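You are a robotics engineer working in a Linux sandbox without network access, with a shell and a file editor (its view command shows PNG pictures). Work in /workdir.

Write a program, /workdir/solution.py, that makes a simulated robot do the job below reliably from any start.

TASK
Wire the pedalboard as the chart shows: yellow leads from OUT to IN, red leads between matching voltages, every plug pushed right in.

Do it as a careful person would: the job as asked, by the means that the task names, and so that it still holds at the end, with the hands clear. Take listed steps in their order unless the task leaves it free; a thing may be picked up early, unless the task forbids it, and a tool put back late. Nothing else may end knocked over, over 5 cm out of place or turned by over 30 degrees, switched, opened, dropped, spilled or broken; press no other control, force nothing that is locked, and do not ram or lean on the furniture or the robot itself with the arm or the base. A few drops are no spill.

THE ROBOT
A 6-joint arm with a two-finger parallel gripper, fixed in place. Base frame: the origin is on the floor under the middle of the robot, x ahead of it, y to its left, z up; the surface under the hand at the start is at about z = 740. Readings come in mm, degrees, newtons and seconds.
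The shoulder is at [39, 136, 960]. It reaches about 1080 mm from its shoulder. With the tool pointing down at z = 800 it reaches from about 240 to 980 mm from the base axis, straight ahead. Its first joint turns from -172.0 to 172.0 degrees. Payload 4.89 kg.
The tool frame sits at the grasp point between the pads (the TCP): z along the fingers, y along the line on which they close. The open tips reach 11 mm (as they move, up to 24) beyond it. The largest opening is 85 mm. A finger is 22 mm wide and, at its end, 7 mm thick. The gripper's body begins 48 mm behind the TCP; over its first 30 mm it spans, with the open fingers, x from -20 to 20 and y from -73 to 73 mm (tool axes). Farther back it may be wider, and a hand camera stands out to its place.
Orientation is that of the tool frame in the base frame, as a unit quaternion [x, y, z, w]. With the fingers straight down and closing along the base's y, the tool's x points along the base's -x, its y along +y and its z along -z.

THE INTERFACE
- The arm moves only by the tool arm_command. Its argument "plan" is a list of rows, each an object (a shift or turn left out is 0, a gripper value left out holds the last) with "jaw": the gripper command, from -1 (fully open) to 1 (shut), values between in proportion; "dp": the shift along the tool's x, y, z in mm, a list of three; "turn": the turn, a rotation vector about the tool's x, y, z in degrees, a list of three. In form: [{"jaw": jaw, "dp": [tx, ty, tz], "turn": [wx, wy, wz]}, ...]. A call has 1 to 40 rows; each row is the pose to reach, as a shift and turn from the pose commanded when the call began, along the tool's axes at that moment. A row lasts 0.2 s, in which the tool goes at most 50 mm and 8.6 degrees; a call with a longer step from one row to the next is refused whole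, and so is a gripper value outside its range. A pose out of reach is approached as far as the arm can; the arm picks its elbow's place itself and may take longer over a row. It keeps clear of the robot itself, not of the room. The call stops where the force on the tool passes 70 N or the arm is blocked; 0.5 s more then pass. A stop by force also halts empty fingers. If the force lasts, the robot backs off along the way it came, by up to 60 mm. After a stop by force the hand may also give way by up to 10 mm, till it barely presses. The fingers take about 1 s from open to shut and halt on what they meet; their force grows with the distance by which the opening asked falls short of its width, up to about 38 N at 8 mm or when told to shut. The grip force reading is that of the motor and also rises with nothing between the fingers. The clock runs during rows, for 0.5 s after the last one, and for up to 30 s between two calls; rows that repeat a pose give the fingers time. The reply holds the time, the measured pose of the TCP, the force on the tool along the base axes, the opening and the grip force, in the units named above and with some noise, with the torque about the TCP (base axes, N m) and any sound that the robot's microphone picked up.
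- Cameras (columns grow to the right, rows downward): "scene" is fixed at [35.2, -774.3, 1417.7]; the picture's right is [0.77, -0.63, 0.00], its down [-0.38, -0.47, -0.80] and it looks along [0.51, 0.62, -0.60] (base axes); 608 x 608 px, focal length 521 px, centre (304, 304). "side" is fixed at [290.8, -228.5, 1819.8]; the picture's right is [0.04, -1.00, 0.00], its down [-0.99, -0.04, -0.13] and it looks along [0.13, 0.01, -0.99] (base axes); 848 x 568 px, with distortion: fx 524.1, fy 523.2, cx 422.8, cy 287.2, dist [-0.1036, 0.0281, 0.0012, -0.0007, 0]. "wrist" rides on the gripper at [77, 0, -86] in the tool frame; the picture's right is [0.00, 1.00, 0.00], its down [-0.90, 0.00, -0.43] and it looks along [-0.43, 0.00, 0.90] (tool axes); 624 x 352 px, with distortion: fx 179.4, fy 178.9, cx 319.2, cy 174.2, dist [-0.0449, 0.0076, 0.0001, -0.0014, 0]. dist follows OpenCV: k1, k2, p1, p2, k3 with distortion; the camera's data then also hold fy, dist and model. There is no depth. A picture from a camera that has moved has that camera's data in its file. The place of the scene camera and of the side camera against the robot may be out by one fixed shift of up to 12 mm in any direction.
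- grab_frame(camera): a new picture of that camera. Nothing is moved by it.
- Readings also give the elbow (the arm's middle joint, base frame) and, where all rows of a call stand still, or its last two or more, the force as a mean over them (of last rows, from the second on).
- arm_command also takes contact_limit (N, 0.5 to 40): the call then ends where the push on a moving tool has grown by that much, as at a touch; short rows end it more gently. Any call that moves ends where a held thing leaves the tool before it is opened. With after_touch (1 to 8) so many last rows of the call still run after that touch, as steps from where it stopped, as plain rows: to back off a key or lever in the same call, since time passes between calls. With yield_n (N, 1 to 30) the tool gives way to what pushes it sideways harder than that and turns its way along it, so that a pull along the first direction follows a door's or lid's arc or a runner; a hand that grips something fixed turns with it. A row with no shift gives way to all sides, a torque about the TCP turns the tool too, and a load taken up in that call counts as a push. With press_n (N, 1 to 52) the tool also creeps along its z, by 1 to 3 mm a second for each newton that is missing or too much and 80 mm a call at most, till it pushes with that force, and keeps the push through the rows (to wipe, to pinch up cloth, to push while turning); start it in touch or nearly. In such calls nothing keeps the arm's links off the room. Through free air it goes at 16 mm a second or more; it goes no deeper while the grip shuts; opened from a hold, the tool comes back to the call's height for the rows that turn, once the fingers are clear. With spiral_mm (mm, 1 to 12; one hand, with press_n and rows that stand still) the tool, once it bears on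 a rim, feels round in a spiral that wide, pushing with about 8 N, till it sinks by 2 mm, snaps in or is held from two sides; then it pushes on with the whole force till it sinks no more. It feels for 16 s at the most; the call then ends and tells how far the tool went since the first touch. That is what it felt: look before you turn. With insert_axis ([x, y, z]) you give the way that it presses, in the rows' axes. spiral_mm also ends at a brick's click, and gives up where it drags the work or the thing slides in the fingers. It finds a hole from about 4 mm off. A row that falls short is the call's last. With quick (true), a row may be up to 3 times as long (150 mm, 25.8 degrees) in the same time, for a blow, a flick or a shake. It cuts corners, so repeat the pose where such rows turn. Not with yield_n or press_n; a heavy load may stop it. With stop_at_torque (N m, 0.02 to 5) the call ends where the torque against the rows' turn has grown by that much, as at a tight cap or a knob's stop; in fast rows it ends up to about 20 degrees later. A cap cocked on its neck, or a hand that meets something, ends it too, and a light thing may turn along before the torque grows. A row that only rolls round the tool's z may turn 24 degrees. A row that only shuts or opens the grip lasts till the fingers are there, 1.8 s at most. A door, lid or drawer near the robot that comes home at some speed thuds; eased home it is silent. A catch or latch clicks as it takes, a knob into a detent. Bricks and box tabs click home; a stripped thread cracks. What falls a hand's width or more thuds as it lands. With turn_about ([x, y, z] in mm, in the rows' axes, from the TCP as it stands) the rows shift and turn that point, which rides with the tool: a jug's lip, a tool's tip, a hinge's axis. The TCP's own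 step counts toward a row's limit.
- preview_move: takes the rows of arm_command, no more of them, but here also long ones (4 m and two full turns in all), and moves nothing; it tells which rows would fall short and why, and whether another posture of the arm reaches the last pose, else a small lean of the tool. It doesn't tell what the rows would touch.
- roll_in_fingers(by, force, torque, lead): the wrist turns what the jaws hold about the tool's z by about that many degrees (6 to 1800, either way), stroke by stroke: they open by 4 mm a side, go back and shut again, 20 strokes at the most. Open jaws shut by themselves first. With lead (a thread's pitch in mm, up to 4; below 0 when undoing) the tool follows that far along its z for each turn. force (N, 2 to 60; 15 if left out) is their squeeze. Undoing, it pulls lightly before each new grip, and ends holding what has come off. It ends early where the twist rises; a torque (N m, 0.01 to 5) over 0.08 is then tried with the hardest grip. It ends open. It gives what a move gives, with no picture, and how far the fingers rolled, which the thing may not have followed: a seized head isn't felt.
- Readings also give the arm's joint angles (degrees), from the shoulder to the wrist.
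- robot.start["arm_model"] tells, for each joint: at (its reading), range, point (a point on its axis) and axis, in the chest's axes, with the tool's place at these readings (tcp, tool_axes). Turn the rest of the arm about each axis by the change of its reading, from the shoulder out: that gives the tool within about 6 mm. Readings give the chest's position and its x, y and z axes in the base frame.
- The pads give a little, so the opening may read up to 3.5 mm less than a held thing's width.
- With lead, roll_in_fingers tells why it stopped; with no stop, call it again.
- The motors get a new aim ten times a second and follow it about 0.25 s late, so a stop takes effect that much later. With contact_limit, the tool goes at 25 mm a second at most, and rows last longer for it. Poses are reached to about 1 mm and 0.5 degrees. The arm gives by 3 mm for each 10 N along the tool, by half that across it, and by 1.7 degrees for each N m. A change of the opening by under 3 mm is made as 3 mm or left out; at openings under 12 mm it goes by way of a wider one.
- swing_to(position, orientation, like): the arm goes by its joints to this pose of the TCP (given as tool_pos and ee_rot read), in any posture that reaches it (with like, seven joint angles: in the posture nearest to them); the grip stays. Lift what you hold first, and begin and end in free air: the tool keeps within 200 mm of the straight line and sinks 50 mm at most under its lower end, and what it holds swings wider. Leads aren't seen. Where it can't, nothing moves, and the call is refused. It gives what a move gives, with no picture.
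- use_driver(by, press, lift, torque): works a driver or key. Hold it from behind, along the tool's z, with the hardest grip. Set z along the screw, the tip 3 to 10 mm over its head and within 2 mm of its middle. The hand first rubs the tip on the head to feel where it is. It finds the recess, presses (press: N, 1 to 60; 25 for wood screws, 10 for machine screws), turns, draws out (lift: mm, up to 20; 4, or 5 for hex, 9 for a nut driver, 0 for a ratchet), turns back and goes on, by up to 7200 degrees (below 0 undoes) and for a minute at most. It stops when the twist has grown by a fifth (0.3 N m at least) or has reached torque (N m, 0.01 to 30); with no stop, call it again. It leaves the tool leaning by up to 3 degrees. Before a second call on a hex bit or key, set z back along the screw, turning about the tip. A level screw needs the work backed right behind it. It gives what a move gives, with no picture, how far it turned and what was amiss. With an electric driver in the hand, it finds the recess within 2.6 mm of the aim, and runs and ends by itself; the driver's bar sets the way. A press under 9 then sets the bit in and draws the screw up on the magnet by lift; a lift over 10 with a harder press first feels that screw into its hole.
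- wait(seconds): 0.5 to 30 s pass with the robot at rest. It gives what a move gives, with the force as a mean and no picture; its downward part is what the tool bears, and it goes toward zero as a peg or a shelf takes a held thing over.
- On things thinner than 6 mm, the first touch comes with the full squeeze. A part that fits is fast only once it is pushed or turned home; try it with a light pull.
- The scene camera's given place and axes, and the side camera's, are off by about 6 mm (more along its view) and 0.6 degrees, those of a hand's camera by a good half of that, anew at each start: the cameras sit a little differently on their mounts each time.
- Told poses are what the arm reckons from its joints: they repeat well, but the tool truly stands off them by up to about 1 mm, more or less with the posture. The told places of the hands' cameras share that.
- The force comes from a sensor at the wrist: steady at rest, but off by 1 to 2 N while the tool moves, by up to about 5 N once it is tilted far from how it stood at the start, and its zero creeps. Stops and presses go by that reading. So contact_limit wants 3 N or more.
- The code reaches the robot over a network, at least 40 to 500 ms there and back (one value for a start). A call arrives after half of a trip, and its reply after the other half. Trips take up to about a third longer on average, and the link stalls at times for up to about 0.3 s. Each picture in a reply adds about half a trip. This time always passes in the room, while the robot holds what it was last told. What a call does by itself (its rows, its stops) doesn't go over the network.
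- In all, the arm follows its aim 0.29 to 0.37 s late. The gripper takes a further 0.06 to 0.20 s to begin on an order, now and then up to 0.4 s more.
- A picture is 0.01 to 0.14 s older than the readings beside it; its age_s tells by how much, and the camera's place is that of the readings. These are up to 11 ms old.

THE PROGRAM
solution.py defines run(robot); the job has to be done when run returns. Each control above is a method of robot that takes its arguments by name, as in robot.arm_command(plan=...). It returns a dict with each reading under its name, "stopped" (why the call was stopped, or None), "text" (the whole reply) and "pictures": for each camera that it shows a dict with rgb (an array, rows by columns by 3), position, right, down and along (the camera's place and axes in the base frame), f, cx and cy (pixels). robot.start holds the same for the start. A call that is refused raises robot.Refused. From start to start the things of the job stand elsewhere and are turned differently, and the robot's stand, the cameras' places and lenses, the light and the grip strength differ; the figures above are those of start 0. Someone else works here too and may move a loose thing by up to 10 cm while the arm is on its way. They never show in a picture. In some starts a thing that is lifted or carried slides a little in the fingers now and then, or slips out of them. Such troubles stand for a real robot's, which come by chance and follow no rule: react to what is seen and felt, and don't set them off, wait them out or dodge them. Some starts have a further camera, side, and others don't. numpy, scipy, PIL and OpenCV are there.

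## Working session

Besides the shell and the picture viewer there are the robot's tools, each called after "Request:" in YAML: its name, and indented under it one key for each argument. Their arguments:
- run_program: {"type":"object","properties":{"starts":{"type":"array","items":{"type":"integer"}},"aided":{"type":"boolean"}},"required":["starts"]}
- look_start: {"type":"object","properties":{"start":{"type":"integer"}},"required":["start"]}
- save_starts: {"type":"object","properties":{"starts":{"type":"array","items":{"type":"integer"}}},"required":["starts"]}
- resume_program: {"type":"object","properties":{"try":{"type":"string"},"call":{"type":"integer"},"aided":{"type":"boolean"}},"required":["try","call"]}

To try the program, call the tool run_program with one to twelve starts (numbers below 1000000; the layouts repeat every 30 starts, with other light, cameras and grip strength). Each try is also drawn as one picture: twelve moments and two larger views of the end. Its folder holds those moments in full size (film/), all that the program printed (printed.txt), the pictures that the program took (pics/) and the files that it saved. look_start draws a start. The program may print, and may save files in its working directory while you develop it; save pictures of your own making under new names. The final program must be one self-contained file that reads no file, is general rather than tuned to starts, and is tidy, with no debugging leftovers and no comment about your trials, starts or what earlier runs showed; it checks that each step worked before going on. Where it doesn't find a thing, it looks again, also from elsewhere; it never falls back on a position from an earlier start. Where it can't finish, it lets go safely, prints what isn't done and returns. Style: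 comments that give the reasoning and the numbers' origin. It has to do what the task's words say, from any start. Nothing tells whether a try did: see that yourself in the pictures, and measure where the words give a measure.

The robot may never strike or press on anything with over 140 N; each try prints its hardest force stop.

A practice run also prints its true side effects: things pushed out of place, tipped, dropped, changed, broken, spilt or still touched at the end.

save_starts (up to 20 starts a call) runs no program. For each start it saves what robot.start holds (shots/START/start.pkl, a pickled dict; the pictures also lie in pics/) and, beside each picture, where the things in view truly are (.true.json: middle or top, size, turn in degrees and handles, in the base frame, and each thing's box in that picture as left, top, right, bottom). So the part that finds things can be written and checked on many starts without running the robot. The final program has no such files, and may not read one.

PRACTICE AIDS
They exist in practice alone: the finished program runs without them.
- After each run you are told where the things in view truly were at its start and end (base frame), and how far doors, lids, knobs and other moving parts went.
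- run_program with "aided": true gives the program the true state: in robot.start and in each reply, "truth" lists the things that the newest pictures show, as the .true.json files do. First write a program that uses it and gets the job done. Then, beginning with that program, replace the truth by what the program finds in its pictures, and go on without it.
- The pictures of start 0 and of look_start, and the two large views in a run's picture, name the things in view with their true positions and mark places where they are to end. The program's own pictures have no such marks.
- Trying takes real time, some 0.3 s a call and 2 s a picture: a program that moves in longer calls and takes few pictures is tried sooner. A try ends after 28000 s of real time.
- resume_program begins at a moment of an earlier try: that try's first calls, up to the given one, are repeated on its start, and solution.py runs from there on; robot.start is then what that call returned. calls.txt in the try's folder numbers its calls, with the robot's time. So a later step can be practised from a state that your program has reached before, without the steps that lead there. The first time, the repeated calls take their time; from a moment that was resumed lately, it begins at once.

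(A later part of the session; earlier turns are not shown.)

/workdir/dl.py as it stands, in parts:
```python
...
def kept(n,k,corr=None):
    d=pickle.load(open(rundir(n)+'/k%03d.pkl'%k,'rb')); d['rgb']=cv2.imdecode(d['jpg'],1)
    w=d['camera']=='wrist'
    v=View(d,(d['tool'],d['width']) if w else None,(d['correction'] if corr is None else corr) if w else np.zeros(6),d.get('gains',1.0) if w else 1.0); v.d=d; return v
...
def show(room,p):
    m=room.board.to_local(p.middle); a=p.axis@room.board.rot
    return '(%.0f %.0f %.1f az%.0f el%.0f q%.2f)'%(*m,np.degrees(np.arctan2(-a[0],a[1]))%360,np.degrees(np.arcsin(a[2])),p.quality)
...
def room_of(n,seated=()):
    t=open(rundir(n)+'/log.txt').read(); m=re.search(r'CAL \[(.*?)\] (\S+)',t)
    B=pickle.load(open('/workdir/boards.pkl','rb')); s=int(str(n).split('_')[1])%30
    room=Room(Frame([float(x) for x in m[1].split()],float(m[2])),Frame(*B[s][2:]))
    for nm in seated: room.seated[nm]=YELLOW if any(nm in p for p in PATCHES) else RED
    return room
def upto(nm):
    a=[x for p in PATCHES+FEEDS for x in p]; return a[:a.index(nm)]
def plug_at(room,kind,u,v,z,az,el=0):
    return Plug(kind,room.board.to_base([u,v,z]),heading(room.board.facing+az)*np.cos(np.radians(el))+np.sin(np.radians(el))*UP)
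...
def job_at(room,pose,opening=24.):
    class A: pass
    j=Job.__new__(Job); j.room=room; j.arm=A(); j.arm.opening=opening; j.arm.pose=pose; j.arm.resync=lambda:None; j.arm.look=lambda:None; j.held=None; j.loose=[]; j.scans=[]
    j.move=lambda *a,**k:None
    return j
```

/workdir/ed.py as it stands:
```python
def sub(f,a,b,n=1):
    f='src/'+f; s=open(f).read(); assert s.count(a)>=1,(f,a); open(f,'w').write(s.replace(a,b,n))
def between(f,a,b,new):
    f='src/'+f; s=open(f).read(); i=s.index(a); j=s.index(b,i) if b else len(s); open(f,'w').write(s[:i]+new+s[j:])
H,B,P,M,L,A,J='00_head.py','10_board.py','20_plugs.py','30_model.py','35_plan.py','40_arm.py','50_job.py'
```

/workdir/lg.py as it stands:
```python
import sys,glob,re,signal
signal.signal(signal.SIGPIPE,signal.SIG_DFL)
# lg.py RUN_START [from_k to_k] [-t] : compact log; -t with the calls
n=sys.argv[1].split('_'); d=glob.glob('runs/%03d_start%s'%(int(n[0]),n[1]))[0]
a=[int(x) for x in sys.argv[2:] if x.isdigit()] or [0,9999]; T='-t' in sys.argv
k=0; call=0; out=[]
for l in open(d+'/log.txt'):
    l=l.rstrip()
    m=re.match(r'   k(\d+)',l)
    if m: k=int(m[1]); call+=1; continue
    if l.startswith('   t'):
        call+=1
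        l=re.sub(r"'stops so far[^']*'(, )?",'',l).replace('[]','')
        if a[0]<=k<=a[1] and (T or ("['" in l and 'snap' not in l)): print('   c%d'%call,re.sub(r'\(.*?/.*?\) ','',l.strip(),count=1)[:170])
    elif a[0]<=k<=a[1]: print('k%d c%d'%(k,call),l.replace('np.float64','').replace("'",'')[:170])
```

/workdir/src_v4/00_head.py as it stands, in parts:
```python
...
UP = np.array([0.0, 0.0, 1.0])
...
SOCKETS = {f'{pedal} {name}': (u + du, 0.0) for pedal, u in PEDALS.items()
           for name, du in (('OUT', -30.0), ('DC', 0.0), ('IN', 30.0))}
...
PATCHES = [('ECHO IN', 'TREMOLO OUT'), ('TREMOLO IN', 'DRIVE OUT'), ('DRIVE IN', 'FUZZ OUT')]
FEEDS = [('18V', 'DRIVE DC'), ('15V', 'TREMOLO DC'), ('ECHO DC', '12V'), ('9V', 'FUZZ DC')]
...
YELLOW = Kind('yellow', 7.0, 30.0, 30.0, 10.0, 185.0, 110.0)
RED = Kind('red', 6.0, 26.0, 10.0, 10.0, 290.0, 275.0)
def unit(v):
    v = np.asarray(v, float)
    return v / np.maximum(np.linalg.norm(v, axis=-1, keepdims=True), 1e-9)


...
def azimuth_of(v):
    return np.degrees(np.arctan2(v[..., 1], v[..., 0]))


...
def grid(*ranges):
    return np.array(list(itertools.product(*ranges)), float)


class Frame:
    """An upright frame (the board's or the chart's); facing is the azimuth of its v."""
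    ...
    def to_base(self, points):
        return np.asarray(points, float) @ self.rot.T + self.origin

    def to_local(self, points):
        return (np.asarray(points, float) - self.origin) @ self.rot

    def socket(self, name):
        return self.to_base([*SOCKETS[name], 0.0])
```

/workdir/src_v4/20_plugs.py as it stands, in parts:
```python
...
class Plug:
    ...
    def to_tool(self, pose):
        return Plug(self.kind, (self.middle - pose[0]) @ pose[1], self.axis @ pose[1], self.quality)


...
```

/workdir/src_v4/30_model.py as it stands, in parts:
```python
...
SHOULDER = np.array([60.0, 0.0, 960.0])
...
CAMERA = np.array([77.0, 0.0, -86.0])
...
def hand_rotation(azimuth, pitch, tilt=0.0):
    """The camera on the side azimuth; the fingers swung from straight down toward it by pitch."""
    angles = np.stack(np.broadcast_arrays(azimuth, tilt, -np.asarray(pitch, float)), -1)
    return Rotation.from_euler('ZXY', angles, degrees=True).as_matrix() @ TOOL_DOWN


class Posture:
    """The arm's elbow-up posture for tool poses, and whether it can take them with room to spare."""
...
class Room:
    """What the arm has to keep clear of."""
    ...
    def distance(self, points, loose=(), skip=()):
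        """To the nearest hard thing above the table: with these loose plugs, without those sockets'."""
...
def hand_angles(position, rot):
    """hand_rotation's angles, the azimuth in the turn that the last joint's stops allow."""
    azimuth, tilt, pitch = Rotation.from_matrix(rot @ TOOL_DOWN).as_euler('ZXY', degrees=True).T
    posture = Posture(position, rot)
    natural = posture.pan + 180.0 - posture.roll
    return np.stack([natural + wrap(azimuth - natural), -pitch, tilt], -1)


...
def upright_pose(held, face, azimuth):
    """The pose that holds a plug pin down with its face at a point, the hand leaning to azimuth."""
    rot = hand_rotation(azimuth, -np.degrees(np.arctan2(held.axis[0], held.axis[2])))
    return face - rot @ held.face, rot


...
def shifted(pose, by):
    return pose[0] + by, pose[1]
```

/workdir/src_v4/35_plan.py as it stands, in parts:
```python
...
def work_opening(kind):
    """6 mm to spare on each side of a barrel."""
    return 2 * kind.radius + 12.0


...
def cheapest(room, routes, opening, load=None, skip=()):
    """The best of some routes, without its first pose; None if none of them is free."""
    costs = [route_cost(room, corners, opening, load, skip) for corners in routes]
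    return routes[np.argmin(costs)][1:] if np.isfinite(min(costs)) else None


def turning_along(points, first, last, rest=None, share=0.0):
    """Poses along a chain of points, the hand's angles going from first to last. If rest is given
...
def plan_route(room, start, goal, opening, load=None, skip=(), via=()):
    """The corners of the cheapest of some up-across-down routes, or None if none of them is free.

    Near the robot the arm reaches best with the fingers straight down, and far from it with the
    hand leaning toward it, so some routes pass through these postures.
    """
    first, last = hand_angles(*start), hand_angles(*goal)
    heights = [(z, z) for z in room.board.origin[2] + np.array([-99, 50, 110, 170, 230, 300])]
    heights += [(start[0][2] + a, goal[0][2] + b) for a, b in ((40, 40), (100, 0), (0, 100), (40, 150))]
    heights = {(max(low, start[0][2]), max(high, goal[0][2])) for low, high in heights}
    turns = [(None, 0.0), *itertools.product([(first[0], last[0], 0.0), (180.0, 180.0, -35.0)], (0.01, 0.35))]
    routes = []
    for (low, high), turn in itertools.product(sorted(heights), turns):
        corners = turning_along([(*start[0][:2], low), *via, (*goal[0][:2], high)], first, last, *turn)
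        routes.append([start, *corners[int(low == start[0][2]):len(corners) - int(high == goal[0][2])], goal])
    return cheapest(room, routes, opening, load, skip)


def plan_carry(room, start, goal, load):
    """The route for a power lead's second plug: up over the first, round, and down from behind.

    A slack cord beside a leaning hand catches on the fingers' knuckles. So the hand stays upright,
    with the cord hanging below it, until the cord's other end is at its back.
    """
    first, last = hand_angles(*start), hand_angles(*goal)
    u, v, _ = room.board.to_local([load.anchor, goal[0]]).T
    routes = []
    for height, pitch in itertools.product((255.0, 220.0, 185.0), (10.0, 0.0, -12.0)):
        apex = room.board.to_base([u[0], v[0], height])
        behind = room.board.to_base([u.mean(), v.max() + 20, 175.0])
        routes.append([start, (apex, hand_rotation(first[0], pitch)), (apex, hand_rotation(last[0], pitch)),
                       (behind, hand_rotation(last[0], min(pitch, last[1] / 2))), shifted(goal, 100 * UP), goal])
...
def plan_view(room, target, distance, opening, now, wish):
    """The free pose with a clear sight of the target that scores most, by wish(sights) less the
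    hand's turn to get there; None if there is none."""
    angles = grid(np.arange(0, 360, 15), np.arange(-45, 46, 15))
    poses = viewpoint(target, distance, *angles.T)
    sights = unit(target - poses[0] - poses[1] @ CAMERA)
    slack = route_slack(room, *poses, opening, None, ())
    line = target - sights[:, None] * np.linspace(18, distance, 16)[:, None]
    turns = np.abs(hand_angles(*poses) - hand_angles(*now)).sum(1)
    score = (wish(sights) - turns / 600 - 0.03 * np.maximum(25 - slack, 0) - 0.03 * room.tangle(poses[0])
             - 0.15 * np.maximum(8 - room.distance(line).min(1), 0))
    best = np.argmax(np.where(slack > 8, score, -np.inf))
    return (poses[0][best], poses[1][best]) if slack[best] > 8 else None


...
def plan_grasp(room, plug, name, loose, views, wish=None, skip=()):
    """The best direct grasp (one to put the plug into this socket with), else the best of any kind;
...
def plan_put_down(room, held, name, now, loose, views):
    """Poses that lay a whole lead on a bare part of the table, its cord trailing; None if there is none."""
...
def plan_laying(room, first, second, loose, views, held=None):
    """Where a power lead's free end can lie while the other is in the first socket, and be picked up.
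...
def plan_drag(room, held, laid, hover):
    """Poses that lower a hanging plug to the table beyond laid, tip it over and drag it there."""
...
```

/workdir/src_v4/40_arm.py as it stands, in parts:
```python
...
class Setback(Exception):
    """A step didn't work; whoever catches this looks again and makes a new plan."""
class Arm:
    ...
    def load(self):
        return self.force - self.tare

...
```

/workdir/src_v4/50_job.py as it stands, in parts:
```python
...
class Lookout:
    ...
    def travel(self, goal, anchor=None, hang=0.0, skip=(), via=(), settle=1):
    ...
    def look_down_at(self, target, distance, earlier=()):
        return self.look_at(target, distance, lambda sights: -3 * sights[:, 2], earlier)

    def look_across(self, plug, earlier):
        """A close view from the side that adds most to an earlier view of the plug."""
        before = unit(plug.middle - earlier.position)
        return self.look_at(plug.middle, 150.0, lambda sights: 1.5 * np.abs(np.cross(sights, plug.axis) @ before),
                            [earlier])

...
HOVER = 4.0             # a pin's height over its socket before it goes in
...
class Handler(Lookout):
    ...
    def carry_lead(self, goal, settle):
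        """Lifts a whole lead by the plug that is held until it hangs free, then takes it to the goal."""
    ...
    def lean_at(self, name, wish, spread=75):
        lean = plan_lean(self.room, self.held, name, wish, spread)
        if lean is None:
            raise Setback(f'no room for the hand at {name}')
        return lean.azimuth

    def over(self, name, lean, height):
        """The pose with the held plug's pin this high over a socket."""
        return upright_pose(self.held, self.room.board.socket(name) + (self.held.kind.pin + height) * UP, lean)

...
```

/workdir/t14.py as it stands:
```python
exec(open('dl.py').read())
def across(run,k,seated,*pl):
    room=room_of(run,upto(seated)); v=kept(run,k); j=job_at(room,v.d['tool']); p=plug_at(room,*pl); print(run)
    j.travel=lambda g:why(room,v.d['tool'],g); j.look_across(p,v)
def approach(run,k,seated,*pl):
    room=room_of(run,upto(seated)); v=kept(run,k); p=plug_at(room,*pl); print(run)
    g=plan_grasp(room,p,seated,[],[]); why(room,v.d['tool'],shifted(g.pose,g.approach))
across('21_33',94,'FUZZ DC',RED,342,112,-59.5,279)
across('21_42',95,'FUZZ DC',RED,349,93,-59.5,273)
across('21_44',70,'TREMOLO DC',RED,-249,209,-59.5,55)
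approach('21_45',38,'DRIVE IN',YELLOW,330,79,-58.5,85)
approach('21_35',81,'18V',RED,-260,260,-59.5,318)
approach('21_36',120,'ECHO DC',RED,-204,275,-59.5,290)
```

```bash
cd /workdir && python3 - <<'E'
from ed import *
sub(L,"""        routes.append([start, *corners[int(low == start[0][2]):len(corners) - int(high == goal[0][2])], goal])
    return cheapest(room, routes, opening, load, skip)
""","""        routes.append([start, *corners[int(low == start[0][2]):len(corners) - int(high == goal[0][2])], goal])
    return (cheapest(room, routes, opening, load, skip)
            or cheapest(room, detours(start, goal, via), opening, load, skip))


def detours(start, goal, via):
    \"\"\"Routes for far out, where the stretched arm can't turn the hand: it turns nearer the robot.\"\"\"
    routes = []
    for nearer, higher, lift in grid((120, 240), (80, 160, 240), (5, 50, 110)):
        ends = [position + higher * UP - nearer * unit((position - SHOULDER) * (1, 1, 0))
                for position in (start[0], *via, goal[0])]
        if via:
            ends[0][2] = ends[1][2] = via[0][2]
        routes.append([start, shifted(start, lift * UP), *turning_along(ends, hand_angles(*start), hand_angles(*goal)),
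                       shifted(goal, lift * UP), goal])
    return routes
""")
sub(L,"""             - 0.15 * np.maximum(8 - room.distance(line).min(1), 0))""","""             - 0.15 * np.maximum(8 - room.distance(line).min(1), 0) - 0.02 * np.maximum(Posture(*poses).span - 740, 0))""")
E
python3 t14.py 2>&1 | grep route; python3 lg.py 21_45 57 57 | tail -3;  python3 lg.py 21_35 94 95 | tail -4; python3 lg.py 21_44 104 105 | tail -4;  python3 lg.py 21_44 89 89 | tail -4
```

```text
  route 5
  route 5
  route 5
  route 5
  route 5
  route 5
k57 c182 GRASP 18.1 [272.  54.  -0.] 36.0 True
k57 c185 LAY (-322 139 -59.5 az75 el0 q1.00)
k57 c185 SETBACK (18V, DRIVE DC) no free route
k94 c299 GRASP 9.2 [308.  48.  -0.] 42.0 True
k94 c302 LAY (-330 77 -59.5 az90 el0 q1.00)
k94 c302 SETBACK (18V, DRIVE DC) no free route
k95 c306 PUT (-440 46 -58.7 az330 el-0 q1.00)
k104 c366 FIT 3 (-248 144 -60.1 az277 el1 q1.02)
k104 c366 GRASP 7.3 [270.  35.  -0.] 55.0 True
k104 c369 LAY (-390 62 -59.5 az75 el0 q1.00)
k104 c369 SETBACK (ECHO DC, 12V) no free route
k89 c326 FIT 3 (-248 145 -60.2 az277 el0 q1.04)
k89 c326 GRASP 7.3 [90. 35.  0.] 125.0 False
k89 c329 SETBACK (ECHO DC, 12V) no free route
```

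```bash
cd /workdir && cat > t15.py <<'E'
# offline: random lying plugs: view -> across -> grasp -> carry
exec(open('dl.py').read())
import time
B=pickle.load(open('boards.pkl','rb')); rng=np.random.default_rng(int(sys.argv[1])); bad={}
class V: pass
for it in range(int(sys.argv[2])):
    s=rng.integers(30); o,f,co,cf=B[s]; o=o.copy(); o[2]=805.5; room=Room(Frame(o,f),Frame(co,cf)); b=room.board
    kind=RED if rng.random()<.65 else YELLOW; pair=(FEEDS if kind is RED else PATCHES)[rng.integers(4 if kind is RED else 3)]
    for nm in upto(pair[0]): room.seated[nm]=YELLOW if any(nm in p for p in PATCHES) else RED
    side=-1 if kind is RED else 1
    p=plug_at(room,kind,side*rng.uniform(250,400),rng.uniform(-170,260 if kind is RED else 110),kind.radius-65.5,(270 if kind is RED else 90)+rng.uniform(-35,35))
    if room.distance(p.middle[None])[0]<60: continue
    j=job_at(room,(b.to_base([0,-60,200]),hand_rotation(180.,0.)),work_opening(kind))
    def move(*poses,**k): j.arm.pose=poses[-1]
    j.move=move
    def look():
        v=V(); v.position=j.arm.pose[0]+j.arm.pose[1]@CAMERA; return v
    j.arm.look=look; st='down'
    try:
        v=j.look_down_at(p.middle,240.); st='across'; j.look_across(p,v); st='grasp'
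        g=plan_grasp(room,p,pair[0],[],[])
        if not g: raise Setback('nograsp')
        j.travel(shifted(g.pose,g.approach)); j.arm.pose=g.pose; j.held=p.to_tool(g.pose); j.arm.opening=0
        if not g.direct:
            st='fetch'; way=plan_put_down(room,j.held,pair[0],g.pose[0],[],[]); j.carry_lead(way[0],1)
        elif kind is YELLOW:
            st='carry'; j.carry_lead(upright_pose(j.held,(b.socket(pair[0])+b.socket(pair[1]))/2+115*UP,j.lean_at(pair[0],f+180)),1)
        else:
            st='lay'; laid=plan_laying(room,*pair,[],[],j.held)
            if not laid: raise Setback('nolay')
            lean=j.lean_at(pair[0],azimuth_of(-laid.axis),60); way=plan_drag(room,j.held,laid,j.over(pair[0],lean,HOVER))
            if not way: raise Setback('nodrag')
            st='carry'; j.carry_lead(way[0],1)
        bad['ok']=bad.get('ok',0)+1
    except Setback as e:
        print(s,pair[0],st,e,show(room,p),'r%.0f'%np.linalg.norm((p.middle-SHOULDER)[:2]), '' if st in('down','across') or not g else hand_angles(*g.pose).round(),flush=True)
print(bad)
E
time (python3 t15.py 0 110 > o0.txt 2>&1 & python3 t15.py 1 110 > o1.txt 2>&1; wait); cat o0.txt o1.txt | cut -c1-150
```

```text
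14 15V grasp nograsp (-323 250 -59.5 az289 el0 q1.00) r1002 
3 9V grasp nograsp (-372 259 -59.5 az260 el0 q1.00) r1003 
18 18V fetch no free route (-279 249 -59.5 az243 el0 q1.00) r931 [65. 35.  0.]
{'ok': 90}
{'ok': 100}
real	3m47.443s
user	7m12.331s
sys	0m0.189s
```

```bash
cd /workdir && sed -i 's/    elif a\[0\]<=k<=a\[1\]: print/    elif a[0]<=k<=a[1] and (T or not l.startswith(("STANDING","INSPECT","PUSH","RESYNC","BOARD AT","HOLD","PROBE")) or "-s" in sys.argv): print/' lg.py; python3 lg.py 21_35 22 78 | cut -c1-130 | head -60; cat ks.py
```

```text
k22 c78 SCAN yellow 340 -40 []
k23 c80 FIT 2 (302 84 -59.7 az90 el1 q1.01)
k24 c82 FIT 3 (302 84 -59.8 az90 el2 q1.02)
k24 c82 GRASP 11.6 [81. 54.  0.] 36.0 True err [ 0.5 -1.   1.2] at [291.  85. -60.] tilt 90
k25 c87 PARTNER [ 29.   8. -45.] (37 6 85.1 az75 el-80 q0.97) err [-0.4 -0.1 -1. ] at [36.  7. 76.] tilt 10
k26 c89 PARTNER [ 32.   3. -45.] (32 -2 60.1 az63 el-80 q0.97) err [ 0.5 -0.4 -0.1] at [30. -1. 50.] tilt 11
k27 c91 PARTNER [ 34.   5. -44.] (32 -2 59.5 az60 el-80 q0.98) err [ 1.   0.1 -0.7] at [30. -1. 50.] tilt 11
k28 c93 PARTNER [ 36.   7. -44.] (32 -3 59.8 az61 el-80 q0.97) err [ 0.5 -0.6 -0.4] at [30. -1. 50.] tilt 11
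k29 c95 PARTNER [ 38.   8. -43.] (32 -3 60.3 az64 el-79 q0.98) err [ 0.4 -0.9  0.1] at [30. -1. 50.] tilt 11
k30 c98 PARTNER [ 36.   7. -29.] (28 -4 37.0 az62 el-81 q1.01) err [ 0.5 -0.6 -0.2] at [26. -3. 27.] tilt 8
k33 c113 PRESS 7.6
k35 c125 GRASP 21.6 [172. -36.   0.] 36.0 True err [0.3 0.1 0.3] at [22. -0. 25.] tilt 1
k37 c141 SCAN yellow 317 97 [(332 152 -58.5 az109 el0 q0.99), (318 191 -58.5 az110 el0 q0.98)]
k38 c143 FIT 2 (332 152 -59.2 az109 el1 q1.01)
k39 c145 FIT 3 (332 152 -59.2 az110 el1 q1.01)
k39 c145 GRASP 8.7 [281.  35.  -0.] 125.0 False err [ 1.  -0.5  1.2] at [322. 149. -60.] tilt 90
k39 c151 PUT (380 90 -57.0 az30 el0 q1.00)
k40 c156 SCAN yellow 349 141 [(459 102 -58.5 az1 el0 q1.02), (381 88 -58.5 az26 el0 q1.01)]
k41 c158 FIT 2 (380 89 -59.6 az27 el2 q0.99)
k42 c160 FIT 3 (380 89 -59.8 az27 el2 q0.99)
k42 c160 GRASP 11.6 [19. 54.  0.] 36.0 True err [ 0.3 -1.   1.2] at [375.  99. -60.] tilt 90
k43 c165 PARTNER [-25.   4. -45.] (71 2 84.4 az279 el-78 q1.00) err [-0.2 -3.   1.3] at [73.  5. 73.] tilt 13
k44 c167 PARTNER [-33.   4. -47.] (68 1 56.9 az297 el-79 q0.97) err [-0.2  0.1 -0.2] at [70.  1. 47.] tilt 11
k45 c169 PARTNER [-33.   3. -47.] (75 -5 59.2 az296 el-80 q0.98) err [ 0.6 -0.1  0. ] at [75. -4. 49.] tilt 10
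k46 c171 PARTNER [-33.   4. -48.] (75 -3 58.5 az295 el-79 q0.99) err [ 0.3  1.4 -0.7] at [76. -4. 49.] tilt 11
k47 c173 PARTNER [-32.   2. -35.] (77 -4 37.5 az294 el-80 q0.98) err [ 0.6 -1.8  0.3] at [78. -1. 27.] tilt 10
k48 c175 MISS [ 4.5 -8.5  0. ]
k49 c178 PARTNER [-31.   2. -72.] (82 -1 35.0 az357 el-87 q0.88) err [ 0.4 -0.9 -0.3] at [82.  0. 25.] tilt 2
k50 c180 NO PARTNER (5 70 126.9 az280 el-88 q0.14)
k50 c180 SETBACK (DRIVE IN, FUZZ OUT) the leads other plug is not in sight
k54 c194 SCAN yellow 459 102 [(317 -13 -58.5 az27 el0 q0.61)]
k55 c196 SCAN yellow 340 -40 [(323 -7 -58.5 az32 el0 q0.73)]
k56 c198 FIT 2 (324 -9 -46.7 az34 el10 q0.74)
k57 c200 FIT 3 (324 -8 -46.8 az34 el10 q0.75)
k57 c200 GRASP 17.7 [26. 64.  0.] 36.0 True err [-0.6 -1.1 -0.3] at [319.   1. -45.] tilt 98
k58 c205 PARTNER [-23.   0. -77.] (71 -1 51.3 az279 el-77 q0.75) err [-2.4 -0.2 -0.8] at [76. -1. 42.] tilt 16
k59 c207 PARTNER [-31.   1. -80.] (66 2 56.5 az296 el-78 q0.81) err [-0.2  1.3 -1.7] at [68.  1. 48.] tilt 12
k60 c209 NO PARTNER (-2 60 143.6 az100 el-88 q0.17)
k60 c209 SETBACK (DRIVE IN, FUZZ OUT) the leads other plug is not in sight
k64 c223 SCAN yellow 323 -7 [(271 102 -58.5 az77 el0 q0.99)]
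k65 c225 SCAN yellow 340 -40 []
k66 c227 FIT 2 (272 102 -59.4 az77 el1 q0.99)
k67 c229 FIT 3 (272 102 -59.4 az77 el1 q0.99)
k67 c229 GRASP 12.3 [69. 54.  0.] 36.0 True err [ 0.3 -0.6  1.2] at [262. 105. -60.] tilt 90
k68 c234 NO PARTNER (24 66 74.6 az270 el-84 q0.17)
k68 c234 SETBACK (DRIVE IN, FUZZ OUT) the leads other plug is not in sight
k69 c238 PUT (321 1 -57.4 az30 el-0 q1.00)
k72 c247 SCAN yellow 321 1 [(320 -0 -58.5 az29 el0 q1.00), (325 29 -58.5 az63 el0 q0.97)]
k73 c249 FIT 2 (320 0 -57.1 az30 el10 q0.68)
k74 c251 FIT 3 (321 0 -58.0 az30 el9 q0.78)
k74 c251 GRASP 10.7 [22. 57.  0.] 42.0 True err [ 0.6 -0.7  3.3] at [315.   9. -60.] tilt 90
k75 c256 NO PARTNER (30 70 49.9 az270 el-74 q0.28)
k75 c256 SETBACK (DRIVE IN, FUZZ OUT) the leads other plug is not in sight
# ks.py RUN_START k,k,k cols scale [x0,y0,x1,y1] -> v/a.jpg
exec(open('/workdir/dl.py').read())
ims=[]
for part in sys.argv[1].split('+'):
    r,ks=part.split(':')
    for k in ks.split(','):
        im=kept(r,int(k)).rgb
        if len(sys.argv)>4:
            x0,y0,x1,y1=map(int,sys.argv[4].split(',')); im=im[y0:y1,x0:x1]
        im=np.ascontiguousarray(im); cv2.putText(im,r+':'+k,(2,12),0,0.4,(255,0,255),1); ims.append(im)
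save(ims,int(sys.argv[2]),'a',float(sys.argv[3]))
```

```bash
cd /workdir && python3 ks.py 21_35:43,47,49,50,58,60,68,75,76 3 0.8; python3 lg.py 21_35 47 51 -t | cut -c1-170
```

```text
(846, 1497, 3)
k47 c173 PARTNER [-32.   2. -35.] (77 -4 37.5 az294 el-80 q0.98) err [ 0.6 -1.8  0.3] at [78. -1. 27.] tilt 10
   c174 t297 15r  p [628.8, -134.9, 871.8] F [1.0, 1.4, -0.5] w 14.5 e0.7/0.33
k48 c175 HOLD 0.375 true: out -0.6 up -0.9 tilt 1
k48 c175 STANDING none
k48 c175 MISS [ 4.5 -8.5  0. ]
   c176 t300 5r  p [628.4, -135.2, 946.7] F [1.3, 0.4, -1.6] w 14.5 e0.7/0.19
   c177 t303 12r  p [630.3, -120.6, 930.0] F [0.9, 0.7, -1.1] w 14.5 e0.9/0.19
k49 c178 HOLD -0.125 true: out -0.1 up -0.7 tilt 1
k49 c178 PARTNER [-31.   2. -72.] (82 -1 35.0 az357 el-87 q0.88) err [ 0.4 -0.9 -0.3] at [82.  0. 25.] tilt 2
   c179 t307 13r  p [632.8, -119.2, 955.3] F [1.2, 0.8, -2.1] w 14.5 e1.0/0.19
k50 c180 HOLD -0.125 true: out -0.6 up -1.1 tilt 1
k50 c180 NO PARTNER (5 70 126.9 az280 el-88 q0.14)
k50 c180 SETBACK (DRIVE IN, FUZZ OUT) the leads other plug is not in sight
   c182 t316 31r  p [536.6, -359.0, 875.7] F [1.5, -0.2, -1.6] w 14.5 e1.0/0.27
   c183 t319 7r  p [590.8, -336.2, 790.6] F [2.0, 0.3, -1.6] w 14.5 e0.8/0.27
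   c184 t320 7r {'contact_limit': 8.0} p [598.9, -334.1, 778.7] F [1.7, 0.5, -1.8] w 13.9 e0.0/0.00 ["stopped in row 6: the force on the tool changed by as much as was as
   c185 t322 2r  p [597.9, -334.0, 777.7] F [1.8, 0.4, -1.9] w 26.1 e1.4/0.00
   c186 t323 1r  p [597.7, -333.7, 797.7] F [2.1, 0.6, -1.6] w 26.1 e1.6/0.15
   c187 t324 1r  p [579.0, -341.3, 823.0] F [2.6, 0.3, -1.7] w 26.1 e1.2/0.13
   c188 t326 3r  p [579.2, -341.1, 822.6] F [2.6, 0.3, -1.5] w 26.1 e1.3/0.00
k51 c188 RESYNC [-0.9  0.6 -0.7]
   c189 t329 13r  p [624.9, 162.3, 963.0] F [-0.4, -0.5, 0.8] w 26.1 e1.0/0.21
```

View /workdir/v/a.jpg

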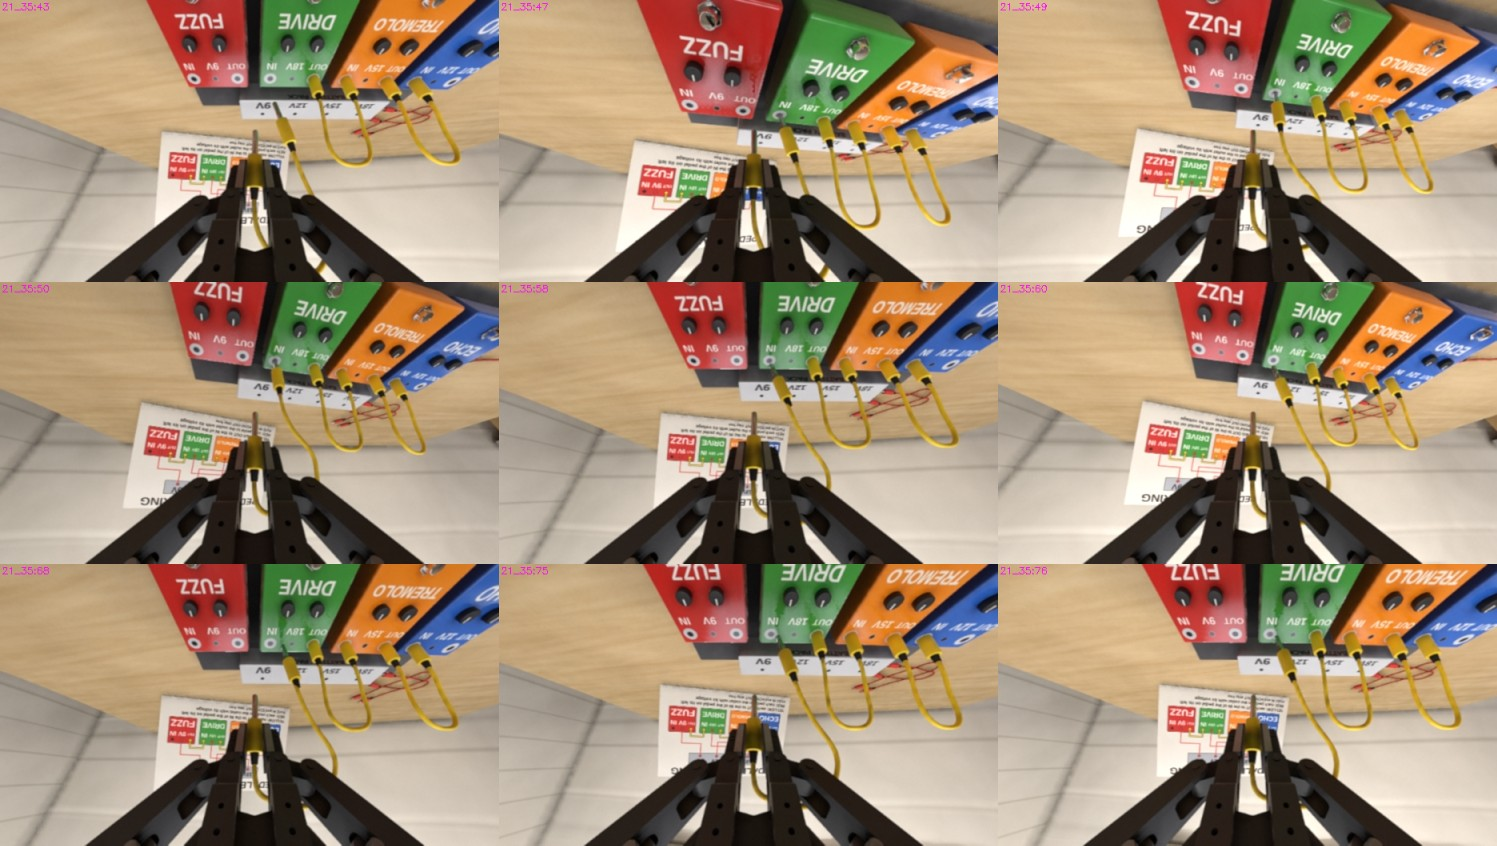

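```bash
cd /workdir && python3 lg.py 21_37 15 70 | grep -v "FIT\|SCAN" | cut -c1-130 | head -40;  python3 lg.py 21_45 195 226 | grep -v "FIT\|SCAN" | cut -c1-130 | head -24
```

```text
k18 c62 GRASP 0.5 [67. 48.  0.] 48.0 True err [-0.6  0.1 -1.6] at [296. -96. -55.] tilt 97
k19 c67 NO PARTNER (-33 25 121.7 az90 el-55 q0.00)
k19 c67 SETBACK (TREMOLO IN, DRIVE OUT) the leads other plug is not in sight
k20 c71 PUT (380 0 -56.6 az30 el-0 q1.00)
k25 c84 GRASP 8.3 [31. 41.  0.] 55.0 True err [ 0.2 -0.4 -2.3] at [375.  10. -55.] tilt 96
k26 c89 NO PARTNER (-34 25 125.2 az90 el-58 q0.00)
k26 c89 SETBACK (TREMOLO IN, DRIVE OUT) the leads other plug is not in sight
k27 c94 PUT (320 1 -57.2 az0 el-0 q1.00)
k33 c109 GRASP 8.8 [ 1. 41.  0.] 55.0 True err [-0.3 -1.1 -1.6] at [321.  10. -55.] tilt 96
k34 c115 NO PARTNER (-35 31 123.3 az90 el-58 q0.00)
k34 c115 SETBACK (TREMOLO IN, DRIVE OUT) the leads other plug is not in sight
k35 c120 PUT (440 0 -56.7 az360 el0 q1.00)
k40 c135 GRASP 8.6 [ 0. 42. -0.] 55.0 True err [-0.3 -0.6 -1.3] at [441.   9. -55.] tilt 96
k41 c141 NO PARTNER (-35 27 122.9 az90 el-56 q0.00)
k41 c141 SETBACK (TREMOLO IN, DRIVE OUT) the leads other plug is not in sight
k42 c145 PUT (320 0 -56.7 az30 el-0 q1.00)
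k47 c158 GRASP 9.7 [-31.  42.  -0.] 48.0 True err [-0.4 -0.9 -0.7] at [372.   9. -58.] tilt 90
k48 c164 PARTNER [-30.   4. -45.] (70 2 83.7 az287 el-82 q1.04) err [-1.7 -0.9 -1.4] at [73.  3. 75.] tilt 12
k49 c166 PARTNER [-35.   7. -48.] (73 5 56.3 az305 el-83 q1.02) err [-3.6  4.5 -3.8] at [78.  1. 50.] tilt 11
k50 c168 PARTNER [-36.   6. -48.] (77 -3 59.1 az307 el-83 q1.04) err [-3.2  4.3 -4. ] at [82. -7. 53.] tilt 10
k51 c170 PARTNER [-38.   6. -49.] (79 -4 59.3 az315 el-83 q1.04) err [-3.1  4.  -3.9] at [83. -7. 53.] tilt 11
k52 c172 PARTNER [-34.   6. -31.] (81 -2 42.8 az293 el-83 q1.05) err [-2.8  3.5 -3.3] at [85. -5. 36.] tilt 10
k53 c174 MISS [ 4.2 -2.8  0. ]
k54 c177 PARTNER [-35.   7. -49.] (77 -0 59.8 az305 el-82 q1.04) err [-3.   4.8 -4.3] at [82. -4. 54.] tilt 11
k55 c179 PARTNER [-32.   7. -48.] (78 -0 60.0 az302 el-83 q1.03) err [-3.7  4.3 -4.1] at [83. -4. 54.] tilt 11
k56 c181 PARTNER [-29.   8. -48.] (78 -1 60.0 az303 el-82 q1.02) err [-3.4  4.  -4.1] at [83. -4. 54.] tilt 11
k57 c183 PARTNER [-37.   7. -49.] (66 -1 57.6 az304 el-83 q1.03) err [-4.2  5.3 -4.5] at [72. -6. 52.] tilt 11
k58 c186 PARTNER [-33.  -0. -32.] (79 -7 44.9 az294 el-83 q1.05) err [-0.6 -1.3 -1.2] at [81. -5. 36.] tilt 10
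k59 c188 MISS [ 0.8 -4.4  0. ]
k60 c191 PARTNER [-38.  11. -48.] (77 -0 58.3 az353 el-78 q1.03) err [-2.6  3.1 -3.6] at [80. -1. 52.] tilt 11
k61 c193 PARTNER [-40.  15. -48.] (77 -0 58.6 az356 el-78 q1.01) err [-2.5  2.8 -3.3] at [80. -1. 52.] tilt 11
k62 c195 PARTNER [-40.  19. -47.] (78 -2 59.6 az359 el-74 q1.04) err [-1.8  1.5 -2.2] at [80. -1. 52.] tilt 11
k63 c197 PARTNER [-38.  18. -49.] (76 2 57.8 az301 el-82 q1.04) err [-2.7  3.6 -4.3] at [80. -1. 52.] tilt 11
k64 c200 PARTNER [-35.   7. -32.] (77 -8 42.8 az295 el-82 q1.05) err [-2.5  2.8 -3.2] at [ 80. -10.  36.] tilt 10
k65 c202 MISS [ 0.7 -7.8  0. ]
k66 c205 PARTNER [-34.   6. -50.] (78 -6 58.3 az298 el-82 q1.04) err [-2.8  2.4 -4.8] at [81. -8. 53.] tilt 11
k67 c207 PARTNER [-39.  11. -48.] (73 5 60.0 az356 el-78 q1.03) err [-2.7  2.5 -3. ] at [76.  5. 53.] tilt 11
k68 c209 PARTNER [-38.  10. -48.] (78 -0 59.2 az355 el-78 q1.04) err [-2.6  1.8 -2.7] at [81. -0. 52.] tilt 11
k69 c211 PARTNER [-33.   4. -29.] (79 1 43.5 az293 el-83 q1.05) err [-1.4  1.3 -1.6] at [82. -0. 35.] tilt 11
k70 c213 MISS [2.2 1.1 0. ]
k195 c635 PARTNER [ 20.   8. -53.] (143 -17 55.1 az70 el-65 q1.03) err [-0.5 -1.   0.9] at [140. -15.  45.] tilt 31
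k196 c637 PARTNER [ 17.   5. -54.] (143 -17 55.0 az72 el-64 q1.04) err [-0.6 -0.9  0.9] at [140. -15.  45.] tilt 31
k197 c639 PARTNER [ 16.   3. -54.] (143 -16 54.9 az72 el-65 q1.01) err [-0.2 -0.5  0.7] at [140. -15.  45.] tilt 31
k198 c642 PARTNER [ 13.  12. -39.] (146 -7 35.4 az70 el-59 q1.05) err [ 0.5  2.6 -1.4] at [141.  -8.  28.] tilt 39
k199 c644 MISS [-4.4 -2.6  0. ]
k200 c647 PARTNER [ 23.  16. -58.] (154 -1 50.9 az65 el-66 q1.04) err [ 0.4  2.1 -1.4] at [150.  -1.  43.] tilt 31
k201 c649 PARTNER [ 21.  11. -56.] (146 -17 58.5 az71 el-66 q1.02) err [-1.9 -2.1  1.2] at [144. -14.  48.] tilt 31
k202 c651 PARTNER [ 21.  11. -57.] (148 -11 55.1 az72 el-65 q1.03) err [-1.5 -2.3  0.9] at [146.  -8.  45.] tilt 31
k203 c653 PARTNER [ 19.  18. -40.] (148 -9 36.1 az61 el-61 q1.05) err [-0.2  1.8 -1.8] at [144.  -9.  29.] tilt 37
k204 c655 MISS [-0.3 -2.2  0. ]
k205 c658 PARTNER [ 21.  13. -59.] (149 -8 53.3 az71 el-65 q1.04) err [-1.5 -0.9  0. ] at [147.  -6.  44.] tilt 31
k206 c660 PARTNER [ 22.  13. -60.] (149 -10 54.5 az72 el-65 q1.03) err [-1.2 -2.8  1.2] at [146.  -6.  44.] tilt 31
k207 c662 PARTNER [ 18.  17. -42.] (147 -10 37.0 az65 el-60 q1.03) err [-0.4  0.9 -0.9] at [143.  -9.  29.] tilt 36
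k208 c664 MISS [-2.2 -2.7  0. ]
k209 c667 PARTNER [ 21.  12. -59.] (149 -10 55.7 az70 el-66 q1.04) err [-0.9 -1.7  0.5] at [146.  -7.  46.] tilt 31
k210 c669 PARTNER [ 20.  11. -60.] (149 -9 55.4 az70 el-65 q1.01) err [-0.4 -1.2  0.1] at [146.  -7.  46.] tilt 31
k211 c671 PARTNER [ 20.   9. -60.] (149 -10 56.6 az71 el-66 q1.03) err [-1.  -2.3  1.3] at [146.  -7.  46.] tilt 31
k212 c673 PARTNER [ 17.   4. -57.] (148 -12 58.0 az72 el-65 q1.04) err [-1.6 -4.   2.8] at [146.  -7.  46.] tilt 31
k213 c676 PARTNER [ 20.  15. -37.] (156 1 37.7 az68 el-60 q1.05) err [-1.   0.1 -0.1] at [152.   3.  29.] tilt 36
k214 c678 MISS [6.4 8.  0. ]
k215 c681 PARTNER [ 23.  10. -59.] (153 -5 54.3 az70 el-66 q1.03) err [-0.8 -3.5  3. ] at [150.   0.  42.] tilt 31
k216 c683 PARTNER [ 16.  12. -58.] (142 -10 55.5 az72 el-63 q0.96) err [-4.3 -1.1  1.4] at [142.  -8.  45.] tilt 32
k217 c685 PARTNER [ 23.  12. -60.] (153 -12 54.8 az69 el-66 q1.01) err [ 0.2 -1.4  1.4] at [149.  -9.  44.] tilt 32
k218 c687 PARTNER [ 22.  12. -61.] (147 -10 55.1 az70 el-66 q1.01) err [-0.8 -0.6  0.8] at [144.  -8.  45.] tilt 31
```

```bash
cd /workdir && python3 ks.py 21_35:48+21_37:18,19,26,47,49+21_45:195,198,199 3 0.8
```

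```text
(846, 1497, 3)
```

View /workdir/v/a.jpg

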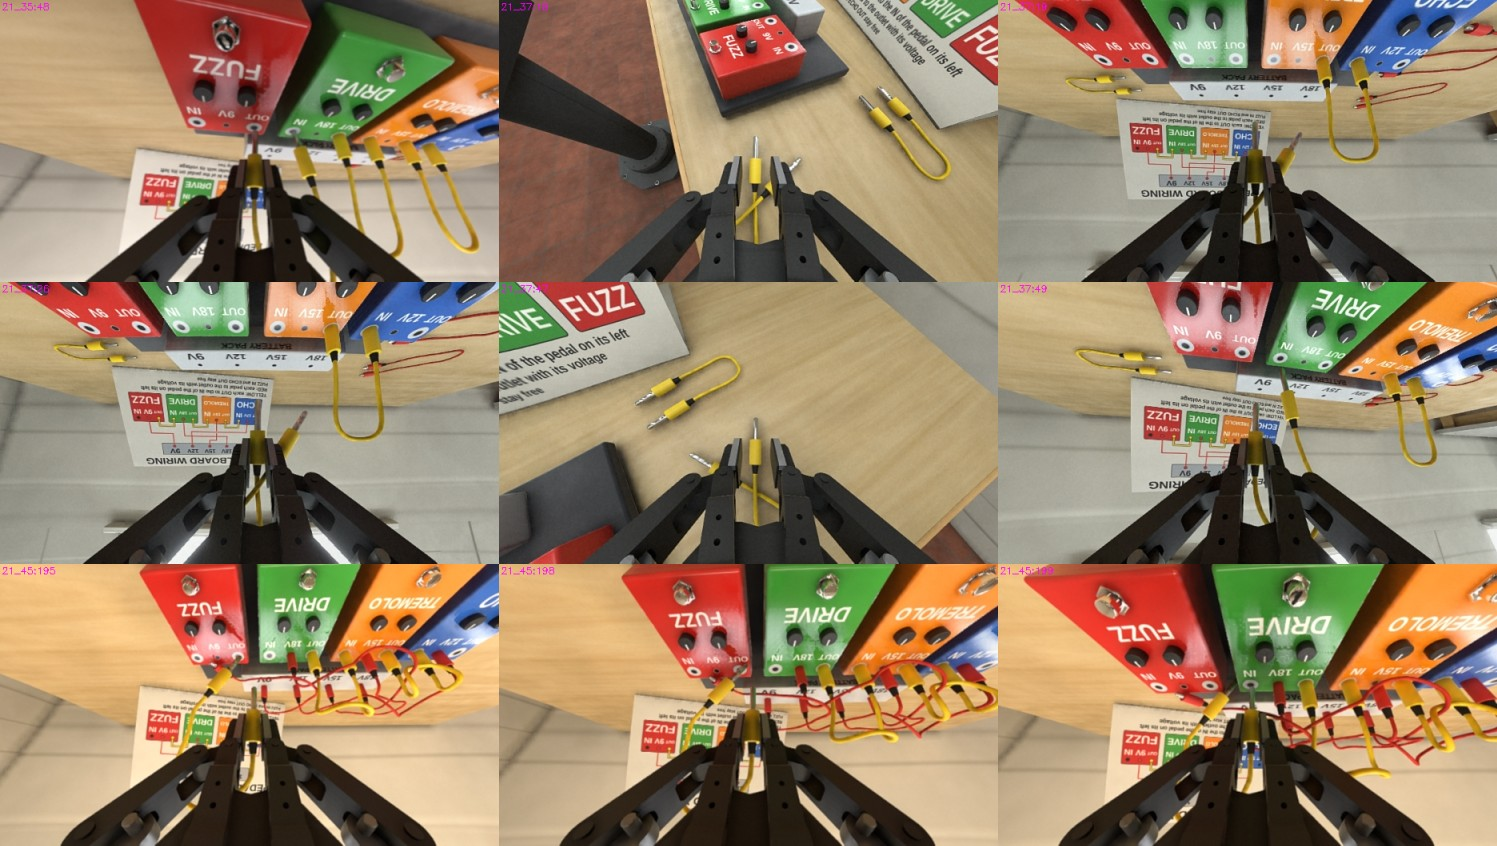

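```bash
cd /workdir && cat > t16.py <<'E'
# all B-drop checks: truth vs verdict
exec(open('dl.py').read())
log=lambda *a:None
rows=[]
for d in sorted(glob.glob('runs/021_start*')+glob.glob('runs/019_start*')):
    run='%d_%s'%(int(d[5:8]),d.split('start')[1]); room=room_of(run); L=open(d+'/log.txt').read().split('\n'); k=0; lastp=None
    for i,l in enumerate(L):
        m=re.match(r'   k(\d+)',l)
        if m: k=int(m[1])
        if l.startswith(('PARTNER','NO PARTNER')): lastp=k
        if l.startswith('STANDING') and lastp==k-1 and L[i-1].startswith('HOLD'):
            nxt=[x for x in L[i+1:i+12] if not x.startswith('   ')][0]
            ok=nxt.startswith(('PROBE','RESYNC'))
            v=kept(run,k); T=[t for t in v.d['truth'] if t['name']=='yellow patch plug']
            tcp=room.board.to_local(v.d['tool'][0]); pr=min(PATCHES,key=lambda p:abs((SOCKETS[p[0]][0]+SOCKETS[p[1]][0])/2-tcp[0]))
            other=max(pr,key=lambda n:abs(SOCKETS[n][0]-tcp[0]))
            if not T: continue
            t=min(T,key=lambda t:np.linalg.norm(t['centre']-room.board.socket(other)-30*UP)); c=room.board.to_local(t['centre'])-(*SOCKETS[other],0)
            rows.append((run,k,other,c,t['tilt'],ok))
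pickle.dump(rows,open('drops.pkl','wb'))
for r in rows:
    z=r[3][2]-35*np.cos(np.radians(r[4])); print(r[0],r[1],r[2][:1]+r[2][-2:],r[3].round(),r[4],'tip%.0f'%z,'IN' if z<-2 and np.hypot(*r[3][:2])<10 else '--','yes' if r[5] else 'no',end=' | ' if rows.index(r)%2==0 else '\n') if 0 else None
n=0
for r in rows:
    z=r[3][2]-35*np.cos(np.radians(r[4])); inn=z<-2 and np.hypot(*r[3][:2])<10
    if inn!=r[5]: print(r[0],r[1],r[2],r[3].round(),r[4],'tip%.0f'%z,r[5])
    n+=inn
print(len(rows),n); from collections import Counter; print(Counter(r[0] for r in rows))
print([ (round(r[3][2]-35),r[4]) for r in rows if r[5]])
E
python3 t16.py
```

```text
21_35 48 DRIVE IN [-5. -1. 27.] 10 tip-7 False
73 47
Counter({'21_45': 16, '21_37': 7, '19_2': 6, '19_13': 5, '19_25': 4, '21_31': 4, '21_39': 4, '19_0': 3, '21_33': 3, '21_34': 3, '21_35': 3, '21_36': 3, '21_38': 3, '21_40': 3, '21_42': 3, '21_44': 3})
[(-8, 1), (-8, 1), (-8, 1), (-6, 7), (-8, 1), (-6, 8), (-9, 2), (-9, 1), (-9, 1), (-9, 1), (-9, 1), (-9, 1), (-8, 1), (-8, 1), (-8, 1), (-9, 1), (-9, 1), (-9, 2), (-8, 1), (-8, 2), (-8, 2), (-10, 1), (-10, 1), (-9, 1), (-9, 1), (-9, 2), (-8, 1), (-8, 1), (-8, 1), (-8, 1), (-8, 1), (-8, 1), (-8, 1), (-8, 1), (-8, 2), (-9, 1), (-9, 1), (-9, 1), (-9, 1), (-9, 2), (-9, 2), (-8, 1), (-8, 1), (-8, 1), (-9, 1), (-9, 1)]
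```

```bash
cd /workdir && python3 lg.py 21_45 25 36 | grep  "GRASP\|PUT\|PARTNER" | cut -c1-130; python3 lg.py 21_45 170 194 | cut -c1-130 | head -24
```

```text
k25 c94 GRASP 11.5 [ 5. 54.  0.] 36.0 True err [-0.2 -0.4  0.3] at [319. -81. -59.] tilt 90
k26 c100 PARTNER [ 39.  11. -52.] (44 10 78.8 az71 el-83 q0.85) err [ 5.9  1.5 -1.3] at [37.  9. 70.] tilt 11
k27 c102 PARTNER [ 30.   1. -50.] (23 -2 61.5 az91 el-78 q0.98) err [-1.5 -2.2  0.6] at [22. -0. 51.] tilt 11
k28 c104 PARTNER [ 34.   7. -52.] (35 3 56.5 az70 el-80 q0.96) err [ 1.   1.  -0.5] at [32.  2. 47.] tilt 11
k29 c106 PARTNER [ 31.   4. -51.] (28 -4 60.7 az84 el-79 q0.91) err [-1.9 -0.4  0.7] at [28. -3. 50.] tilt 10
k30 c108 PARTNER [ 33.   4. -51.] (32 -2 59.7 az78 el-80 q0.94) err [-0.7 -2.   1.7] at [31.  0. 48.] tilt 11
k31 c111 PARTNER [ 33.   4. -36.] (29 -2 38.3 az70 el-82 q1.00) err [-0.4 -0.1  0.3] at [28. -1. 28.] tilt 9
k34 c128 GRASP 21.6 [182. -36.   0.] 36.0 True err [-0.2  1.3 -0.5] at [23. -1. 26.] tilt 1
k170 c572 PARTNER [ -52.   48. -112.] (93 18 20.7 az301 el-84 q0.77) err [-0.5  0.1 -1.4] at [95. 18. 12.] tilt 5
k171 c574 PARTNER [ -68.   44. -106.] (71 -7 65.7 az321 el-88 q0.89) err [-1.5  1.2 -3.4] at [73. -8. 59.] tilt 5
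k172 c576 PARTNER [-80.  34. -95.] (75 -13 71.1 az345 el-89 q0.86) err [ 2.3 -4.7  2. ] at [73. -8. 59.] tilt 5
k173 c579 PARTNER [-93.  27. -40.] (73 -10 68.6 az329 el-86 q1.02) err [ 1.  -1.5 -0.5] at [73. -8. 59.] tilt 5
k174 c581 MISS [-29.5  22.5   0. ]
k175 c584 NO PARTNER (99 10 62.6 az280 el-89 q0.52)
k175 c584 SETBACK (DRIVE IN, FUZZ OUT) the leads other plug is not in sight
k176 c588 PUT (261 -135 -55.5 az60 el-0 q1.00)
k179 c597 SCAN yellow 325 -84 [(268 -80 -58.5 az71 el0 q0.98), (262 -135 -58.5 az56 el0 q0.95)]
k180 c599 FIT 2 (268 -80 -59.8 az72 el1 q1.00)
k181 c601 FIT 3 (267 -81 -59.4 az71 el1 q0.97)
k181 c601 GRASP 11.6 [73. 54.  0.] 36.0 True err [-0.4 -0.1  0.3] at [258. -78. -59.] tilt 90
k182 c606 PARTNER [ 21.  17. -43.] (145 10 82.7 az71 el-65 q1.04) err [ 0.1  2.2 -0.5] at [140.   9.  74.] tilt 30
k183 c608 PARTNER [ 21.  13. -43.] (145 -10 55.0 az70 el-65 q1.05) err [-1.3 -0.9  0.7] at [143.  -8.  45.] tilt 30
k184 c610 PARTNER [ 21.  11. -46.] (146 -8 53.2 az68 el-66 q1.03) err [-0.6  0.9 -1.1] at [143.  -8.  45.] tilt 30
k185 c612 PARTNER [ 21.   8. -48.] (146 -10 54.7 az69 el-66 q1.04) err [-1.  -0.4  0.4] at [143.  -8.  45.] tilt 30
k186 c614 PARTNER [ 22.   6. -50.] (146 -9 53.6 az69 el-66 q1.00) err [-0.6  0.6 -0.7] at [143.  -8.  45.] tilt 30
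k187 c617 PARTNER [ 22.   6. -20.] (147 -7 53.3 az69 el-64 q1.05) err [-0.2  1.9 -0.9] at [143.  -8.  45.] tilt 30
k188 c619 MISS [ 3.7 15.6  0. ]
k189 c622 PARTNER [ 21.  12. -49.] (144 -4 56.6 az70 el-65 q1.05) err [-1.8 -1.5  1.4] at [142.  -1.  46.] tilt 31
k190 c624 PARTNER [ 23.  15. -53.] (146 -9 51.8 az68 el-66 q1.03) err [-0.6  1.5 -0.5] at [143.  -9.  43.] tilt 31
k191 c626 PARTNER [ 23.  16. -54.] (145 -12 55.0 az65 el-66 q1.04) err [ 0.1  0.7 -1.3] at [141. -11.  47.] tilt 31
k192 c628 PARTNER [ 21.  15. -19.] (145 -12 55.9 az67 el-64 q1.05) err [-0.2  0.5 -0.2] at [141. -11.  47.] tilt 31
k193 c630 MISS [ 2.4 16.7  0. ]
```

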